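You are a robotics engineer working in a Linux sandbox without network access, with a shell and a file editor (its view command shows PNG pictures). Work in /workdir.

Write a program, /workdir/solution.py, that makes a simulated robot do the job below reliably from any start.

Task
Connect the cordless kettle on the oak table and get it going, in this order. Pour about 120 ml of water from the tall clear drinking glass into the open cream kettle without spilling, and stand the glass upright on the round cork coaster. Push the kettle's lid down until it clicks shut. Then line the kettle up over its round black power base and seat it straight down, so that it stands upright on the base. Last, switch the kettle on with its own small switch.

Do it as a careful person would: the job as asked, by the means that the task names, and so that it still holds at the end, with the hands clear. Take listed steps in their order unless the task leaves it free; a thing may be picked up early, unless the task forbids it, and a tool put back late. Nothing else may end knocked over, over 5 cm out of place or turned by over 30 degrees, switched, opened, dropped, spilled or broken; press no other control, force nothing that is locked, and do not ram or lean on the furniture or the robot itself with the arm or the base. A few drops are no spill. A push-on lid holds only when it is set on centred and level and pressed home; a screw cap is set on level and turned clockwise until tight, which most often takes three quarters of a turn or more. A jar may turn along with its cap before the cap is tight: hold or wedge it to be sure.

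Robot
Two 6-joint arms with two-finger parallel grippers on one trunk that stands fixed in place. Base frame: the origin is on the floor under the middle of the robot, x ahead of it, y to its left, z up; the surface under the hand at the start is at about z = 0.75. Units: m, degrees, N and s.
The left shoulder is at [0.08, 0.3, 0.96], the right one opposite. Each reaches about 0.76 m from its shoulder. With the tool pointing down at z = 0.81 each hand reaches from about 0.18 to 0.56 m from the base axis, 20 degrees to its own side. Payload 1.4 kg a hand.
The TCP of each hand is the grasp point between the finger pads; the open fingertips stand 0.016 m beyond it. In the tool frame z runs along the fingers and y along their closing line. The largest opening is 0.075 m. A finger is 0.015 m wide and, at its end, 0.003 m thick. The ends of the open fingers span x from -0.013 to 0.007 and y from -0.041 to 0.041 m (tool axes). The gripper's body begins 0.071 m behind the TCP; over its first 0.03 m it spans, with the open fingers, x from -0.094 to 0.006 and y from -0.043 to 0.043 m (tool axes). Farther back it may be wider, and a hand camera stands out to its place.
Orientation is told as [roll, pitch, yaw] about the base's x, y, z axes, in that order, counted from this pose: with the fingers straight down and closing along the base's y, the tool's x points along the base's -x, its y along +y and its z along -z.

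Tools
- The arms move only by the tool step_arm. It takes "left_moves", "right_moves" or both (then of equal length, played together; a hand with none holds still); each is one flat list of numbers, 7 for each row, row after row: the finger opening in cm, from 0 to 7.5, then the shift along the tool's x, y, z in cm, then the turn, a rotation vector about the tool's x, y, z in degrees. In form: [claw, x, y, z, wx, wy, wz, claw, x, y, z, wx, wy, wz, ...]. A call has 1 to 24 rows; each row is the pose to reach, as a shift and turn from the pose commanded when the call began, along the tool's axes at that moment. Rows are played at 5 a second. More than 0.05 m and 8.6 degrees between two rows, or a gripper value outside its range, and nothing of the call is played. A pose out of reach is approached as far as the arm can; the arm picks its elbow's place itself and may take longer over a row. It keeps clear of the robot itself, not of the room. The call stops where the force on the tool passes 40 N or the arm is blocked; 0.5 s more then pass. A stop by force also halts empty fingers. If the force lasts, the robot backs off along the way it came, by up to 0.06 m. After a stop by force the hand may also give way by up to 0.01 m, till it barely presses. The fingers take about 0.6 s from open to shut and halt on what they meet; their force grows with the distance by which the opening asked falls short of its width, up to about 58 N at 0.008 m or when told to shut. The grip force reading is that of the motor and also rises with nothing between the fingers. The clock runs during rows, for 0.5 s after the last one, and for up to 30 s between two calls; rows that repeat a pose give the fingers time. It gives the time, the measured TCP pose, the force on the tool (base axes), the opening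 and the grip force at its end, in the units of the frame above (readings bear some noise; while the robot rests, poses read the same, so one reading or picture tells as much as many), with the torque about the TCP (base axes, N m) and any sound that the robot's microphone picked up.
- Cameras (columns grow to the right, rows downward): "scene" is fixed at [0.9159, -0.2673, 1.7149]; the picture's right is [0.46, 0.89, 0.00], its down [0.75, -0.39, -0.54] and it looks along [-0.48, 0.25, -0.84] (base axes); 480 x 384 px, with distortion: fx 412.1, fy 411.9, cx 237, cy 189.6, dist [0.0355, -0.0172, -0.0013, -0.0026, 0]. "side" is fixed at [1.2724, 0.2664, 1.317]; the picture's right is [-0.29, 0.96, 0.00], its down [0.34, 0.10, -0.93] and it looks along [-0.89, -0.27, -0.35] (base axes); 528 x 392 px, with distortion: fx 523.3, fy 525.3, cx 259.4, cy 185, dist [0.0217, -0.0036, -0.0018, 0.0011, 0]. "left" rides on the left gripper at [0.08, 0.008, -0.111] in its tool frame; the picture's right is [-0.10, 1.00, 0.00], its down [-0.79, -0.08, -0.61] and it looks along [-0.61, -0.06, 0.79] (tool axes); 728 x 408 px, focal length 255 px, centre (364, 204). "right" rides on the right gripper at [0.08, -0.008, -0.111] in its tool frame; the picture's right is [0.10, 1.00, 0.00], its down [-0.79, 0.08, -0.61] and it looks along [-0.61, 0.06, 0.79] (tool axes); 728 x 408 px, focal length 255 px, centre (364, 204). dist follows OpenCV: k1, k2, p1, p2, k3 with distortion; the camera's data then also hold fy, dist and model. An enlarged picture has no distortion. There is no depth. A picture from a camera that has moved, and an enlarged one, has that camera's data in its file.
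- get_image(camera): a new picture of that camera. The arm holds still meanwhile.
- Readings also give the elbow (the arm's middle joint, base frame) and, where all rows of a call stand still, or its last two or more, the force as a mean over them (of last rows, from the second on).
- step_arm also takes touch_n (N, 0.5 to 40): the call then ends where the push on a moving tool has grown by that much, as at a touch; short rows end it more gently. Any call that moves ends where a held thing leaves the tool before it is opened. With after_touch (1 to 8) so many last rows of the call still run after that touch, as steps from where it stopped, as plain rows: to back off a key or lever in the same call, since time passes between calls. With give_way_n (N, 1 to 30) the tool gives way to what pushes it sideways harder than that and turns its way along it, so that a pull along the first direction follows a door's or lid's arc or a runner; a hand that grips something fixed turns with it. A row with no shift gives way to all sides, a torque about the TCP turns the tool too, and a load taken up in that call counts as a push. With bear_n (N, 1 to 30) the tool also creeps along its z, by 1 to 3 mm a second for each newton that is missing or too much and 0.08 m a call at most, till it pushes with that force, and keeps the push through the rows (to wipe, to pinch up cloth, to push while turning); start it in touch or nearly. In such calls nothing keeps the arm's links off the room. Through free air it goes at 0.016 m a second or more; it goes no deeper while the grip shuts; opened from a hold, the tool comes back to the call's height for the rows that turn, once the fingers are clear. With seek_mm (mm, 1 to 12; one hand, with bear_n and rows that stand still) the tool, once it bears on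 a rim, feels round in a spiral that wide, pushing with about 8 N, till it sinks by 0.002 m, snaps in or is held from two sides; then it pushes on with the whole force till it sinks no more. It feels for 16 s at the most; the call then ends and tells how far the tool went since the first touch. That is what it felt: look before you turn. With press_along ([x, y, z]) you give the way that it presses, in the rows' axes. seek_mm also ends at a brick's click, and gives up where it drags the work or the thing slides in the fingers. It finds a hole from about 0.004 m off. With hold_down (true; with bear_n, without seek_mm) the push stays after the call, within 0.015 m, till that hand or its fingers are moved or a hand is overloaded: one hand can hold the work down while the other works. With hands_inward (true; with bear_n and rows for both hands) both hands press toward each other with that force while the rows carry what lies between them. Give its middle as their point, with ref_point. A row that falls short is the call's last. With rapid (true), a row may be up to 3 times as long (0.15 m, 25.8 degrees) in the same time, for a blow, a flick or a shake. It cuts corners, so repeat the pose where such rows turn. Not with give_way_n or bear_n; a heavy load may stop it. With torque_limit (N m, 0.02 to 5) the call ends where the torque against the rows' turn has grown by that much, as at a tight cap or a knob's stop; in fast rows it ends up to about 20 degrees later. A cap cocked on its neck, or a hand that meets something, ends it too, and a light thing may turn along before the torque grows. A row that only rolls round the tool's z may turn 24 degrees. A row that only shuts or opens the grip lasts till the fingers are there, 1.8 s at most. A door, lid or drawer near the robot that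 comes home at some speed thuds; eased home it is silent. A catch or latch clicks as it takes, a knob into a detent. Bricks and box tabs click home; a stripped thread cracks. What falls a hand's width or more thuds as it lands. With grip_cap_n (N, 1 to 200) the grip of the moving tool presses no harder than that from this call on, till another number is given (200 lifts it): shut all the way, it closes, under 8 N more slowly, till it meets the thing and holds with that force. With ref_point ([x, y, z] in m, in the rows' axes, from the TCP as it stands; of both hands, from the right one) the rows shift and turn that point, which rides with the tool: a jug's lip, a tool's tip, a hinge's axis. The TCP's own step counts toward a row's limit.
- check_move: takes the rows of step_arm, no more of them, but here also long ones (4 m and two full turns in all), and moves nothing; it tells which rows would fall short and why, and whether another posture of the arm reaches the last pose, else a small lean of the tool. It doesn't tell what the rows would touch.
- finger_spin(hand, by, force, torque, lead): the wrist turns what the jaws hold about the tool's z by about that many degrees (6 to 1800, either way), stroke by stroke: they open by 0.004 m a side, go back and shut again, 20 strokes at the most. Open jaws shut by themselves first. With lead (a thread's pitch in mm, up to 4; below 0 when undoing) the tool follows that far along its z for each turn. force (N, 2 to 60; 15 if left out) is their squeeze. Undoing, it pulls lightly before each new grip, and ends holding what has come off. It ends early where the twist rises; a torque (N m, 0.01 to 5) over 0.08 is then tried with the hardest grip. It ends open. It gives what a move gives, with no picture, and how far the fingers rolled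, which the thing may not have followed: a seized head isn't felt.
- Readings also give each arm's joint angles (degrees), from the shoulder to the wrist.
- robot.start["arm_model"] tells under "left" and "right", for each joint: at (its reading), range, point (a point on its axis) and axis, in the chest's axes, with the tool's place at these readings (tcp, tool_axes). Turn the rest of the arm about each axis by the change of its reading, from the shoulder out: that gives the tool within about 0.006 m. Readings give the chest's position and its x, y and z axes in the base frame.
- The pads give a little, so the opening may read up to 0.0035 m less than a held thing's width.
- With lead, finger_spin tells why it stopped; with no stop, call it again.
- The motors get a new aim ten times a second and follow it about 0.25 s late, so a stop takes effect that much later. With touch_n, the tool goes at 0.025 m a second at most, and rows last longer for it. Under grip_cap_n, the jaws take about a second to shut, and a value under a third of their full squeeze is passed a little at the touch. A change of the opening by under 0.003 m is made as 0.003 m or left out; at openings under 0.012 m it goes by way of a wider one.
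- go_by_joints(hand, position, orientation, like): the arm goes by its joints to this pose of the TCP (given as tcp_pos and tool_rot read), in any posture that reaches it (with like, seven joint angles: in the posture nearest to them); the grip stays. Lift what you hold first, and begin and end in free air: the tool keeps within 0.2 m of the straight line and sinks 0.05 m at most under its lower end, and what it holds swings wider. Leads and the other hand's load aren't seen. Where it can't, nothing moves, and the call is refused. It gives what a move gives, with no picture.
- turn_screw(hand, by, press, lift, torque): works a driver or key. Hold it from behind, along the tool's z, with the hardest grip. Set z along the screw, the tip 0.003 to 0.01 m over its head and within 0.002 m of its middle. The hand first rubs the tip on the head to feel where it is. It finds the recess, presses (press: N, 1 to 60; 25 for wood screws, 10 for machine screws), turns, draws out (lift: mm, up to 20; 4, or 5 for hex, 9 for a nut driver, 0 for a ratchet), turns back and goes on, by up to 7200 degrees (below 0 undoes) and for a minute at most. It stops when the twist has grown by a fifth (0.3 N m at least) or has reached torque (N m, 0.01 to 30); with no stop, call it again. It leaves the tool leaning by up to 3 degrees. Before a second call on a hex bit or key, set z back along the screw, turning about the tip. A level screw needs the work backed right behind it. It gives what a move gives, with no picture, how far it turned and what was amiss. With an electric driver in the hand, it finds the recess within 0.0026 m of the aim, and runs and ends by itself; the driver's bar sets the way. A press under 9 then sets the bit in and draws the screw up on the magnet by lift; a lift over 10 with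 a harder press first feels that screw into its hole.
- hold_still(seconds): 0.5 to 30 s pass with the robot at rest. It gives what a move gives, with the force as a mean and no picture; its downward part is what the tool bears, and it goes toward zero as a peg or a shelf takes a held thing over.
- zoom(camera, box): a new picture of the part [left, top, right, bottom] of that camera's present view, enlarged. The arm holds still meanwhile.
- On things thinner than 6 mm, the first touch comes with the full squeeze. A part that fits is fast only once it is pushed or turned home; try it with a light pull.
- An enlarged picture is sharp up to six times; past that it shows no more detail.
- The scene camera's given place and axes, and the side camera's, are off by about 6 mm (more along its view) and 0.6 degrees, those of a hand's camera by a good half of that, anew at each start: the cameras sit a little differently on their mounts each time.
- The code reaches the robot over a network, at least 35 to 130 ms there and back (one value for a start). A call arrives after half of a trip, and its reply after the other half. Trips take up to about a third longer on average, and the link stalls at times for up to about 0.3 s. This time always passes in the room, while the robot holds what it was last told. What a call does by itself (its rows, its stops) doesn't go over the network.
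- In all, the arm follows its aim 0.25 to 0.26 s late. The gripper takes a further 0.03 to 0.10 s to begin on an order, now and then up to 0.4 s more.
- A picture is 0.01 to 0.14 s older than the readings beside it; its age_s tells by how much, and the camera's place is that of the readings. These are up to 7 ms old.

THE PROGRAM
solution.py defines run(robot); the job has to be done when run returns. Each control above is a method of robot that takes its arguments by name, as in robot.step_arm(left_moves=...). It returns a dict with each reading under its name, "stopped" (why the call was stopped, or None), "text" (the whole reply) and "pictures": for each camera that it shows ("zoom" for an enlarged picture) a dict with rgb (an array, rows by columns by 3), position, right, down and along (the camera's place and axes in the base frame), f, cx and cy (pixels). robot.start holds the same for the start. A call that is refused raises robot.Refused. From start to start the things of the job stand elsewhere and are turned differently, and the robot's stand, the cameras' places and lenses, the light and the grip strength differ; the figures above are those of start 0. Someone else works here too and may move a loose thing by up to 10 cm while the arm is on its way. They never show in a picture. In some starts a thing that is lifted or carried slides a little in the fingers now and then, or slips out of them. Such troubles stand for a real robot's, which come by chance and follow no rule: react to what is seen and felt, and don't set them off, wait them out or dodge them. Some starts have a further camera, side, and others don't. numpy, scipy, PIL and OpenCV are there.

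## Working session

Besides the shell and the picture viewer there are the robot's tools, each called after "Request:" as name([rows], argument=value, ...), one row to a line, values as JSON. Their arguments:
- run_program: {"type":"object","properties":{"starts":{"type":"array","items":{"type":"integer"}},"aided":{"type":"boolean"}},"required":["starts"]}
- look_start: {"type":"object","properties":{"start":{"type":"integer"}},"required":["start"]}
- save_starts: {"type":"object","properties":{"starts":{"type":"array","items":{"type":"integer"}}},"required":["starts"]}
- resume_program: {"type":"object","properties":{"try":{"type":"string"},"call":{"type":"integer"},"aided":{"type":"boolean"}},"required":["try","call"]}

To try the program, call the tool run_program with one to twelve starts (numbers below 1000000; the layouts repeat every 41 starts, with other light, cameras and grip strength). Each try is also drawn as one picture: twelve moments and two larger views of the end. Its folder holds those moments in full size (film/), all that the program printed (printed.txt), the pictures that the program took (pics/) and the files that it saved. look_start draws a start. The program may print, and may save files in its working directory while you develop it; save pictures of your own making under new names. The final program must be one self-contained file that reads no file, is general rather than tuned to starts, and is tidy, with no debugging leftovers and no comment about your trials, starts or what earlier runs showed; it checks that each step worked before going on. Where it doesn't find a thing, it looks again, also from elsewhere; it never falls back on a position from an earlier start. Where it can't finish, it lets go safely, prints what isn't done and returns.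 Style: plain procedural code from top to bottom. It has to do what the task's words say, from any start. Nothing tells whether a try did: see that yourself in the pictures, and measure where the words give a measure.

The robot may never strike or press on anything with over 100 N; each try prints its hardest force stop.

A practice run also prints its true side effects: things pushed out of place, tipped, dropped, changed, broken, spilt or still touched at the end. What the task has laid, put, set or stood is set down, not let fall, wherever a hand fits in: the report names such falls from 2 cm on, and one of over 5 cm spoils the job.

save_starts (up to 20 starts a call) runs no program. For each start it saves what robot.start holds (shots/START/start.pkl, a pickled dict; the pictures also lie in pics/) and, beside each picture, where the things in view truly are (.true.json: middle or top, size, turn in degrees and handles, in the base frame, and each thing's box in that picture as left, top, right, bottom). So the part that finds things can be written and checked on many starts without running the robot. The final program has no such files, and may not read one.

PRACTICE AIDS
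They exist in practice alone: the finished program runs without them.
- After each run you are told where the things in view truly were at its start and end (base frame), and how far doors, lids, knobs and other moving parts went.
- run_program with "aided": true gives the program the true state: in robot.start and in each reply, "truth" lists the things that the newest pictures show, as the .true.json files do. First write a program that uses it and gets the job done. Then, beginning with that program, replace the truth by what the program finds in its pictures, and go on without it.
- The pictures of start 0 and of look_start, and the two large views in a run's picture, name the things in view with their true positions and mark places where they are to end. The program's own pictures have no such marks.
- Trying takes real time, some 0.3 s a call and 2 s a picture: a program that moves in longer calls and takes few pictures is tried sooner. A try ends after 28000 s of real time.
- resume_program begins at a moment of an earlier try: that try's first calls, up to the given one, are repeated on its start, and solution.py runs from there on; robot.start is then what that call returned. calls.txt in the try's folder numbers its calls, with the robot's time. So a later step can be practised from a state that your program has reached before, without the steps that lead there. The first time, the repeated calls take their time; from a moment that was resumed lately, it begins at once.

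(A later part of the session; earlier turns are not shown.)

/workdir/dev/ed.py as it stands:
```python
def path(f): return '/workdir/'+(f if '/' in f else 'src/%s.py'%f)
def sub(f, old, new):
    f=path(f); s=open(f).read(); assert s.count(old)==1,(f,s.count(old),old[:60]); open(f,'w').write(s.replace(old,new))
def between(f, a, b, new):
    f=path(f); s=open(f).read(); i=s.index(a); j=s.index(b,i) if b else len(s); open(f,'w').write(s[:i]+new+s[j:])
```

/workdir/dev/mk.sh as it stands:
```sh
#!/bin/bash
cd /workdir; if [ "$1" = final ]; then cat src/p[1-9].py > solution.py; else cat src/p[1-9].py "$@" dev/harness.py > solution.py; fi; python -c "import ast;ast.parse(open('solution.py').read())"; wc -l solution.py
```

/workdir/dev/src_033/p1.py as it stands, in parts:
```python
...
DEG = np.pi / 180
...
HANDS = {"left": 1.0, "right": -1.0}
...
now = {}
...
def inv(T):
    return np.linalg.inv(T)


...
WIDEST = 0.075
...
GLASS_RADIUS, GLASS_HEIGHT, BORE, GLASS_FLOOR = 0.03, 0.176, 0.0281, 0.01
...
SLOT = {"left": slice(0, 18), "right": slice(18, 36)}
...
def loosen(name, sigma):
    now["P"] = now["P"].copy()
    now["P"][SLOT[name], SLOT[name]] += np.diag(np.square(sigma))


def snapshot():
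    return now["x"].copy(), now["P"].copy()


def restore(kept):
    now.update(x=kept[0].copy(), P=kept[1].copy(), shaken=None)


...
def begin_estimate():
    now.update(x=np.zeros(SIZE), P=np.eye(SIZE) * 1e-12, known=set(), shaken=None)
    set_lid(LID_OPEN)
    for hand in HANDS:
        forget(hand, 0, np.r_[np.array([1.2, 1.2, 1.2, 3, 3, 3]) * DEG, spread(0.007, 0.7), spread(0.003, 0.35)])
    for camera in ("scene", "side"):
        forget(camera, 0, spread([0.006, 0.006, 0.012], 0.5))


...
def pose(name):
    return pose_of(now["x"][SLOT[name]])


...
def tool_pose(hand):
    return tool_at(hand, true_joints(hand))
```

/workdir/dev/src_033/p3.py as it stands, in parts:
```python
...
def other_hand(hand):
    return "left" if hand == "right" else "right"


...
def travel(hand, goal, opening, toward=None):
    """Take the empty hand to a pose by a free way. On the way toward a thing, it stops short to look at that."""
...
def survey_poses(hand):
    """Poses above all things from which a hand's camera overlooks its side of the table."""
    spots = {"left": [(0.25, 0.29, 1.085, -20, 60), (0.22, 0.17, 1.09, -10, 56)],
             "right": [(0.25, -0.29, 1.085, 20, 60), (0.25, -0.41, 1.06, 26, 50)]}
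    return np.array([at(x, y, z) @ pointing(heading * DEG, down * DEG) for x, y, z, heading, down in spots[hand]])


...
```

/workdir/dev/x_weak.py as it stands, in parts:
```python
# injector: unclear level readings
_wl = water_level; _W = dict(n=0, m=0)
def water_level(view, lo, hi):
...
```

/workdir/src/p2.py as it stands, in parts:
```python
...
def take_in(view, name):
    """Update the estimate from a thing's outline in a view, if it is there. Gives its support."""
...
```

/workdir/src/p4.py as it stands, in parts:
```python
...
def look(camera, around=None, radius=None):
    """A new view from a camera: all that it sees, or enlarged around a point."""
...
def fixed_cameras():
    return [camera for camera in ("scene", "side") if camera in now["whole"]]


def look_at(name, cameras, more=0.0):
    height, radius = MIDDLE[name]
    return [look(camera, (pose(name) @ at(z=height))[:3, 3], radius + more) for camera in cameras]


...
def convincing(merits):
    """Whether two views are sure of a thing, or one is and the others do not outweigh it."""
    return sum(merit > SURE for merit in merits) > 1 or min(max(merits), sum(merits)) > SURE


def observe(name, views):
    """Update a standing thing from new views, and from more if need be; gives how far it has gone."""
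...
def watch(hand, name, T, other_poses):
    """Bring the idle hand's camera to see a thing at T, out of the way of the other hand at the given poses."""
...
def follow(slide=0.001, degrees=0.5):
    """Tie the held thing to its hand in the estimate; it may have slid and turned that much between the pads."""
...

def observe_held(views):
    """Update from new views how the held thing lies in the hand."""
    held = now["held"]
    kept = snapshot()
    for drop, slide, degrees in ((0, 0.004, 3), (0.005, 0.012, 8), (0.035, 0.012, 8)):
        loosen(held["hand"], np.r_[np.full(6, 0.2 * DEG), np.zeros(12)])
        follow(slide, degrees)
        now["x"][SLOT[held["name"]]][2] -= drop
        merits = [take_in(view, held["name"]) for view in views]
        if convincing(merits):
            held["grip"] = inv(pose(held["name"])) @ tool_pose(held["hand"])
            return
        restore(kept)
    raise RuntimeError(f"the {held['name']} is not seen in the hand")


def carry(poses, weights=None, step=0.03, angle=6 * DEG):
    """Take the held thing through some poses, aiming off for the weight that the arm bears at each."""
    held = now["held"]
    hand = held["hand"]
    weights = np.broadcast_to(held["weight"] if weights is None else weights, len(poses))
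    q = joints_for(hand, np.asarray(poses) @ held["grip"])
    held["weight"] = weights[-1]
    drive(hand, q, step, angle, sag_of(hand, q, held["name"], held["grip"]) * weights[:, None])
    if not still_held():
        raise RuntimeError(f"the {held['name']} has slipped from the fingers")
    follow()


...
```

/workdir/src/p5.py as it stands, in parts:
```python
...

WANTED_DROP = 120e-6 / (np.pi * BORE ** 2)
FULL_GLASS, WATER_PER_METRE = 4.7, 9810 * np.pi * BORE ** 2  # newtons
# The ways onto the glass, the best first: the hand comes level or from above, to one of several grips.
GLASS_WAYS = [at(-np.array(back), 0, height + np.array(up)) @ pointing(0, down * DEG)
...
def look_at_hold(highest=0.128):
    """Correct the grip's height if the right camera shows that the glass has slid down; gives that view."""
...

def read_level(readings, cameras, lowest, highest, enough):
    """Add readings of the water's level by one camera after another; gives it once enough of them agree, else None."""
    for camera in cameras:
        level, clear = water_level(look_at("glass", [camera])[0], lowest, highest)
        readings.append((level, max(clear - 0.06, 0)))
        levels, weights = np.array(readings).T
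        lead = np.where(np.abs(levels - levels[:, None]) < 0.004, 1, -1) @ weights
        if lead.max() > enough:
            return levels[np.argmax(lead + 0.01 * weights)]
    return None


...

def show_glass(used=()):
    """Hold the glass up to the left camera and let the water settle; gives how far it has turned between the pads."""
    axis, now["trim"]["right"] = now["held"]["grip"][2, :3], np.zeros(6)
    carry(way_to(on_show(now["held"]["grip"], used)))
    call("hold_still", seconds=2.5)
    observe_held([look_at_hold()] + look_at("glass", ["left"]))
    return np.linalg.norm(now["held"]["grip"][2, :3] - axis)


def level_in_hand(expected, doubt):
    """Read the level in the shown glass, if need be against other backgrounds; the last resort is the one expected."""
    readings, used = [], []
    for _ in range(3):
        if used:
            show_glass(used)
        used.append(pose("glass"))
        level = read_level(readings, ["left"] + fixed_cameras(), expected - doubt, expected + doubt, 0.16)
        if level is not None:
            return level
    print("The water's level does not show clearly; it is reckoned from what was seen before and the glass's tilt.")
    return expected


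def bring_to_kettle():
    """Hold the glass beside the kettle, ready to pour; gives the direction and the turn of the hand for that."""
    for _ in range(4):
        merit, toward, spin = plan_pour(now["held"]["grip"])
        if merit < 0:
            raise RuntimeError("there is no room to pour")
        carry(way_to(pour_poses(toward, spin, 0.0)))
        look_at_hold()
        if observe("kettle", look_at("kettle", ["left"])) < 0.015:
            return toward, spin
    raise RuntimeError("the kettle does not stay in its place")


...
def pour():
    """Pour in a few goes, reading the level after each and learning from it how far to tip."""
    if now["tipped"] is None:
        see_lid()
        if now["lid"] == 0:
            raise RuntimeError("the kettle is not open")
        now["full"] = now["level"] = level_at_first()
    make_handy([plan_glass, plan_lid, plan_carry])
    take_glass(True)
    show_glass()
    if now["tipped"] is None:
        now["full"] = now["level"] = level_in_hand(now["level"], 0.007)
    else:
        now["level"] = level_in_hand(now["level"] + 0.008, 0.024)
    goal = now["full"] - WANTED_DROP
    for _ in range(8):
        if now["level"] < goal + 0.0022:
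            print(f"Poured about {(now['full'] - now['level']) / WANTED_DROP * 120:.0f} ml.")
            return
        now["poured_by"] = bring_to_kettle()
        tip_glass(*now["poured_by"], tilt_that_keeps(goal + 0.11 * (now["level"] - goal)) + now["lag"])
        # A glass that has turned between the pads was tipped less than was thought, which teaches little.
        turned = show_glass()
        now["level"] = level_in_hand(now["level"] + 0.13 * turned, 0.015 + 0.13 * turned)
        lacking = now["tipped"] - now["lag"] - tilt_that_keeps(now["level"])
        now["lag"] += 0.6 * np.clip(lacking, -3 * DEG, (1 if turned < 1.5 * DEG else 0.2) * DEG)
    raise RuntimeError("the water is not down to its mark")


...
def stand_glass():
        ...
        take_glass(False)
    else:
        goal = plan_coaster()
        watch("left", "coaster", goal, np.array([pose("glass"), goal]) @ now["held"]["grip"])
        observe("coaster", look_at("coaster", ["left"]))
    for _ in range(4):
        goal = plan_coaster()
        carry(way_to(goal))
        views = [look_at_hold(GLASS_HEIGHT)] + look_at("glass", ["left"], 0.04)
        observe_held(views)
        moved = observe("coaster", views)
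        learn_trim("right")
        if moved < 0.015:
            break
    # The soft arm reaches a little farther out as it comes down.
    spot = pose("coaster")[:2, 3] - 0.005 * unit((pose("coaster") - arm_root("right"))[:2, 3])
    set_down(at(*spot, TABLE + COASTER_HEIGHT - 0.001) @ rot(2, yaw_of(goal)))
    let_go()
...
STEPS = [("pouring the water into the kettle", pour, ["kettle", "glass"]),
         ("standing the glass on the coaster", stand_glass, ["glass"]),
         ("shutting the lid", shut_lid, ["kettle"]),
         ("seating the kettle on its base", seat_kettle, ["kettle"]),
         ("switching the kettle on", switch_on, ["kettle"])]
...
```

```bash
cd /workdir; ls runs | sed 's/_.*//' | sort | uniq -c | tail -22 | tr '\n' ' '; echo; for d in runs/04[1-9]_*; do if [ -f $d/trace.txt ]; then echo -n "$(basename $d): "; grep -E "water_level|tip_glass" $d/trace.txt | sed -E 's/^#[0-9]+ [0-9]+s //; s/water_level //; s/ clear /:/; s/tip_glass.*predicted/|T/; s/right /r/; s/left /l/; s/scene /c/; s/side /s/' | tr '\n' ' '; echo; fi; done | cut -c1-330 | tail -50
```

```text
      8 021      12 022       1 023       1 024       1 025      12 027       8 028      12 029       6 030      12 031      10 032      12 033       4 034      12 041      12 042      12 043      11 044      11 045      12 046      12 047       2 048       4 049 
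042_start53: r80.8:0.85 l81.2:0.41 |T 42.2 l36.2:0.40 |T 33.0 l34.4:0.45 
042_start54: r77.6:0.80 l75.4:0.44 |T 37.3 l32.2:0.04 c31.9:0.02 s41.1:-0.01 |T 26.8 l41.2:0.30 |T 27.2 l25.0:0.51 
042_start55: r77.7:0.80 l77.5:0.66 |T 38.6 l37.5:0.39 |T 29.0 l35.3:0.39 |T 30.0 l27.8:0.43 
042_start57: r80.2:0.77 l79.3:0.26 |T 40.5 l36.7:0.66 |T 31.9 l29.1:0.40 
042_start58: r80.7:0.83 l81.3:0.40 |T 43.6 l46.2:0.32 |T 32.5 l32.0:0.43 
042_start59: r82.7:0.84 l82.9:0.37 |T 44.4 l39.9:0.12 c34.1:0.43 
042_start60: r78.6:0.81 l79.6:0.39 |T 42.0 l38.4:0.28 |T 31.5 l38.4:0.31 |T 32.4 l34.6:0.41 |T 31.5 l34.6:0.41 |T 29.3 l25.9:0.26 
042_start61: r81.5:0.87 l81.5:0.19 c81.0:0.33 |T 40.7 l40.9:0.33 |T 34.3 l34.3:0.18 c19.4:0.02 s39.5:0.50 |T 31.9 l30.1:0.38 
042_start62: r80.6:0.80 l80.9:0.43 |T 41.4 l36.5:0.39 |T 31.5 l33.1:0.48 
042_start63: r76.7:0.81 l77.2:0.43 |T 38.1 l33.7:0.41 |T 29.7 l28.8:0.46 
043_start56: r81.8:0.82 l82.2:0.80 |T 42.3 l34.9:0.59 
043_start60: r78.7:0.80 l79.5:0.43 |T 38.7 l37.8:0.32 |T 31.6 l38.1:0.36 |T 32.3 l31.7:0.47 
043_start64: r81.9:0.83 l82.9:0.34 |T 43.1 l38.7:0.56 |T 35.5 l37.6:0.62 |T 33.9 l35.8:0.66 
043_start65: r77.0:0.68 l77.6:0.08 c76.0:0.42 |T 37.2 l32.6:0.44 |T 29.3 l30.7:0.49 |T 28.1 l29.2:0.51 
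043_start66: r78.7:0.80 l79.3:0.48 |T 39.8 l34.7:0.08 c55.3:0.19 s27.1:-0.03 |T 32.7 l32.4:0.26 
043_start67: r79.1:0.85 l76.4:0.50 |T 37.6 l34.3:0.42 |T 28.9 l30.1:0.50 
043_start68: r80.7:0.80 l81.1:0.39 |T 40.4 l39.9:0.03 c37.1:0.30 |T 34.3 l41.9:0.17 c37.4:0.33 |T 34.9 l42.0:0.17 c37.5:0.32 |T 32.3 l31.4:0.46 
043_start69: r79.1:0.83 l80.5:0.39 |T 41.1 l39.1:0.19 c39.3:0.45 |T 31.3 l31.3:0.50 
043_start70: r81.8:0.82 l81.8:0.77 |T 42.6 l37.0:0.34 |T 32.8 l35.3:0.38 
043_start71: r80.1:0.52 l80.6:0.38 |T 42.2 l36.3:0.27 |T 33.4 l32.2:0.47 
043_start72: r80.9:0.88 l81.6:0.48 |T 41.5 l30.7:0.40 
043_start75: r79.9:0.81 l80.4:0.50 |T 43.2 l41.1:0.40 |T 31.7 l32.8:0.48 
044_start73: r79.6:0.86 l80.8:0.43 |T 42.1 l39.9:0.29 |T 33.8 l33.9:0.44 
044_start74: r77.4:0.79 l78.7:0.35 |T 37.5 l34.8:0.38 |T 29.3 l32.4:0.44 
044_start76: r82.2:0.75 l81.5:0.62 |T 42.4 l35.7:0.59 |T 32.7 l31.9:0.72 
044_start77: r78.7:0.79 l79.8:0.58 |T 41.4 l43.5:0.02 c44.7:0.09 s33.5:0.09 
044_start78: r81.5:0.88 l81.7:0.61 |T 43.0 l39.9:0.39 |T 33.4 l36.4:0.44 |T 32.7 l33.0:0.46 
044_start80: r78.7:0.80 l78.0:0.28 |T 39.2 l34.3:0.22 c33.6:0.13 |T 29.9 l30.8:0.48 
044_start81: r81.3:0.83 l81.0:0.51 |T 42.6 l34.5:0.39 
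044_start84: r80.2:0.86 l80.9:0.53 |T 42.8 l41.6:0.12 c39.5:0.42 |T 32.1 l34.1:0.39 
044_start85: r77.6:0.02 l77.0:0.75 l78.2:0.59 |T 37.7 l35.0:0.51 |T 31.5 l32.8:0.57 |T 29.9 l30.3:0.76 
044_start86: r79.1:0.72 l79.0:0.41 |T 39.3 l35.0:0.31 |T 30.2 l31.2:0.33 
044_start87: r79.8:0.75 l80.4:0.40 |T 40.5 l37.6:0.18 c43.7:0.07 s42.2:0.45 |T 33.6 l35.6:0.34 |T 32.9 l25.7:0.49 
045_start21: r79.3:0.79 l79.3:0.44 |T 33.5 l33.3:0.47 |T 31.6 l30.2:0.52 
045_start33: r82.3:0.79 l83.0:0.51 |T 40.0 l38.3:0.27 l39.0:0.33 |T 34.9 l33.0:0.44 
045_start54: r77.6:0.80 l78.1:0.73 |T 34.2 l37.5:0.66 |T 30.0 l31.2:0.84 
045_start60: r78.4:0.79 l79.5:0.43 |T 36.4 l36.4:0.36 |T 31.1 l36.6:0.37 |T 31.7 l36.0:0.65 |T 30.7 l31.8:0.46 
045_start66: r78.8:0.80 l79.4:0.46 |T 35.3 l36.5:0.19 c39.1:0.16 |T 31.1 l30.6:0.26 
045_start68: r80.8:0.79 l80.9:0.43 |T 37.9 l37.4:0.21 c34.4:0.21 |T 32.5 l33.3:0.41 
045_start87: r79.9:0.76 l80.4:0.41 |T 36.2 l35.1:0.56 |T 32.5 l28.0:0.43 
045_start88: r83.6:0.84 l83.0:0.30 |T 38.3 l37.2:0.25 |T 34.0 l34.3:0.25 
045_start89: r82.5:0.82 l82.8:0.20 c77.0:0.43 |T 31.9 l32.4:0.41 |T 26.7 l30.9:0.48 
045_start90: r83.6:0.78 l84.3:0.33 |T 40.7 l44.9:0.38 |T 37.5 l39.9:0.32 |T 36.3 l39.0:0.33 |T 34.9 l33.1:0.28 
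045_start91: r79.6:0.80 l76.7:0.47 |T 32.1 l35.2:0.35 |T 28.3 l31.3:0.47 |T 29.5 l30.9:0.48 |T 28.2 l28.0:0.48 
048_start347275: r78.8:0.78 l78.9:0.42 |T 34.4 l30.1:0.51 
048_start840955: r137.9:0.03 l0.0:-1.00 c0.0:-1.00 s0.0:-1.00 l0.0:-1.00 r120.6:0.01 r79.8:0.68 l79.4:0.75 |T 35.8 l34.1:0.30 |T 30.7 l30.2:0.51 
049_start156185: r79.7:0.00 l79.9:0.00 c79.4:0.00 s80.9:0.00 l80.1:0.45 l80.0:0.29 |T 36.0 l35.8:0.00 c34.5:0.00 s37.4:0.00 l35.8:0.00 c36.3:0.00 s37.5:0.00 l37.9:0.20 c36.2:0.12 |T 32.5 l32.7:0.39 
049_start503579: r82.2:0.00 l82.2:0.00 c79.6:0.00 s83.4:0.00 l82.6:0.41 l81.5:0.66 |T 37.8 l47.2:0.00 c43.5:0.00 s48.1:0.00 l46.8:0.00 c43.8:0.00 s0.0:-1.00 l47.9:0.21 c44.6:0.47 |T 35.3 l47.2:0.35 |T 34.8 l37.4:0.35 |T 33.7 l31.7:0.47 
049_start634288: r77.4:0.00 l77.1:0.00 c76.4:0.00 s76.3:0.00 l78.0:0.80 l74.0:0.35 |T 30.2 l28.9:0.00 c34.6:0.00 s33.6:0.00 l29.1:0.00 c33.8:0.00 s33.5:0.00 l33.6:0.44 |T 26.2 l17.9:0.28 
049_start840955: r78.8:0.00 l0.0:0.00 c79.5:0.00 s78.8:0.00 l67.1:0.51 l60.8:-0.04 c69.8:-0.09 s70.5:-0.04 l68.7:-0.01 c67.3:-0.11 s60.6:-0.04 l65.3:0.00 c69.7:-0.08 s71.6:-0.03 |T 22.9 l40.7:0.00 c40.9:0.00 s41.7:0.00 l40.3:0.00 c39.8:0.00 s41.1:0.00 l28.9:0.01 c40.7:0.35 |T 20.9 l33.2:0.31 |T 20.5 l25.2:0.06 c21.9:0.01 s26.7:0
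```

```bash
cd /workdir; cp -r src dev/src_e27; cat > dev/e28.py <<'EOF'
from ed import *
between('p5', 'def read_level(', 'def show_glass(', '''def read_level(readings, cameras, lowest, highest):
    """Add readings of the water's level; gives the weightiest level, and whether several agree on it clearly."""
    for view in look_at("glass", cameras):
        level, clear = water_level(view, lowest, highest)
        readings.append((level, max(clear - 0.06, 1e-6)))
    levels, weights = np.array(readings).T
    agree = np.abs(levels - levels[:, None]) < 0.005
    best = agree[np.argmax(agree @ weights)]
    sure = np.sum(weights[best] > 0.02) > 1 and weights[best].sum() > weights[~best].sum() + 0.2
    return np.average(levels[best], weights=weights[best]), sure


def level_at_first():
    """Read the level in the standing glass; if it does not show, take one hand after the other nearer."""
    readings = []
    level, sure = read_level(readings, list(HANDS) + fixed_cameras(), *FILL_LEVELS)
    for hand in list(HANDS) * 2:
        if not sure:
            watch(hand, "glass", pose("glass"), [tool_pose(other_hand(hand))])
            observe("glass", [look(hand)])
            level, sure = read_level(readings, [hand], *FILL_LEVELS)
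            travel(hand, survey_poses(hand)[0], WIDEST)
    if not sure:
        raise RuntimeError("the water's level is not to be seen")
    return level


''')
sub('p5', 'for hand in list(HANDS) * 2:', 'for hand in HANDS:')
sub('p5', '''observe_held([look_at_hold()] + look_at("glass", ["left"]))''', '''observe_held([look_at_hold()] + look_at("glass", ["left"] + fixed_cameras()))''')
between('p5', 'def level_in_hand(', 'def bring_to_kettle(', '''def level_in_hand(expected, trust, lowest, highest):
    """Read the level in the shown glass, if need be against other backgrounds; the one expected has a say too."""
    readings, used = [(expected, trust)], []
    for _ in range(3):
        if used:
            show_glass(used)
        used.append(pose("glass"))
        level, sure = read_level(readings, ["left"] + fixed_cameras(), lowest, highest)
        if sure:
            return level
    print("The water's level does not show clearly; it is judged from the pictures and from what was expected.")
    return level


''')
sub('p5', '''level_in_hand(now["level"], 0.007)''', '''level_in_hand(now["level"], 0.4, *FILL_LEVELS)''')
sub('p5', '''level_in_hand(now["level"] + 0.008, 0.024)''', '''level_in_hand(now["level"], 0.08, now["level"] - 0.016, now["full"] + 0.005)''')
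sub('p5', '''        now["level"] = level_in_hand(now["level"] + 0.13 * turned, 0.015 + 0.13 * turned)
''', '''        expected, doubt = now["level"] + 0.13 * turned, 0.016 + 0.13 * turned
        now["level"] = level_in_hand(expected, 0.08, expected - doubt, expected + doubt)
''')
sub('p5', '''WANTED_DROP = 120e-6 / (np.pi * BORE ** 2)
''', '''WANTED_DROP = 120e-6 / (np.pi * BORE ** 2)
FILL_LEVELS = 0.058, 0.14  # between these the water is looked for at first
''')
sub('p5', '''        views = [look_at_hold(GLASS_HEIGHT)] + look_at("glass", ["left"], 0.04)
''', '''        views = [look_at_hold(GLASS_HEIGHT)] + look_at("glass", ["left"] + fixed_cameras(), 0.04)
''')
between('p4', 'def observe_held(', 'def carry(', '''def observe_held(views):
    """Update from new views how the held thing lies in the hand: as before, or slid a little, or a long way."""
    held, kept, fits = now["held"], snapshot(), []
    for drop, slide, degrees, handicap in ((0, 0.004, 3, 0), (0.005, 0.012, 8, 0.25), (0.035, 0.012, 8, 0.5)):
        loosen(held["hand"], np.r_[np.full(6, 0.2 * DEG), np.zeros(12)])
        follow(slide, degrees)
        now["x"][SLOT[held["name"]]][2] -= drop
        merits = [take_in(view, held["name"]) for view in views]
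        if convincing(merits):
            fits.append((sum(merits) - handicap, snapshot()))
        restore(kept)
    if not fits:
        raise RuntimeError(f"the {held['name']} is not seen in the hand")
    restore(max(fits, key=lambda fit: fit[0])[1])
    held["grip"] = inv(pose(held["name"])) @ tool_pose(held["hand"])


''')
EOF
cd dev && python e28.py && cd .. && grep -n "def snapshot" -A12 src/p1.py; awk 'length>120' src/*.py; cat > dev/x_after.py <<'EOF'

# dev: read the level again once the glass stands on the coaster
_sg = stand_glass
def stand_glass2():
    _sg()
    kept = snapshot(); out = []
    for hand in ("right", "left"):
        try:
            if hand == "left": watch(hand, "glass", pose("glass"), [tool_pose("right")])
            observe("glass", [look(hand)])
        except RuntimeError: pass
    for v in look_at("glass", ["right", "left"] + fixed_cameras()):
        l, c = water_level(v, 0.012, 0.09); out.append('%s%.1f:%.2f' % (v['camera'][:2], l * 1000, c))
    print('AFTER full %.1f level %.1f |' % (now['full'] * 1000, now['level'] * 1000), ' '.join(out))
STEPS[1] = (STEPS[1][0], stand_glass2, STEPS[1][2])
del STEPS[2:]
EOF
dev/mk.sh dev/x_after.py
```

```text
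283:def snapshot():
284-    return now["x"].copy(), now["P"].copy()
285-
286-
287-def restore(kept):
288-    now.update(x=kept[0].copy(), P=kept[1].copy(), shaken=None)
289-
290-
291-def set_lid(angle):
292-    now.update(lid=angle, parts=all_parts(angle))
293-
294-
295-def begin_estimate():
2086 solution.py
```

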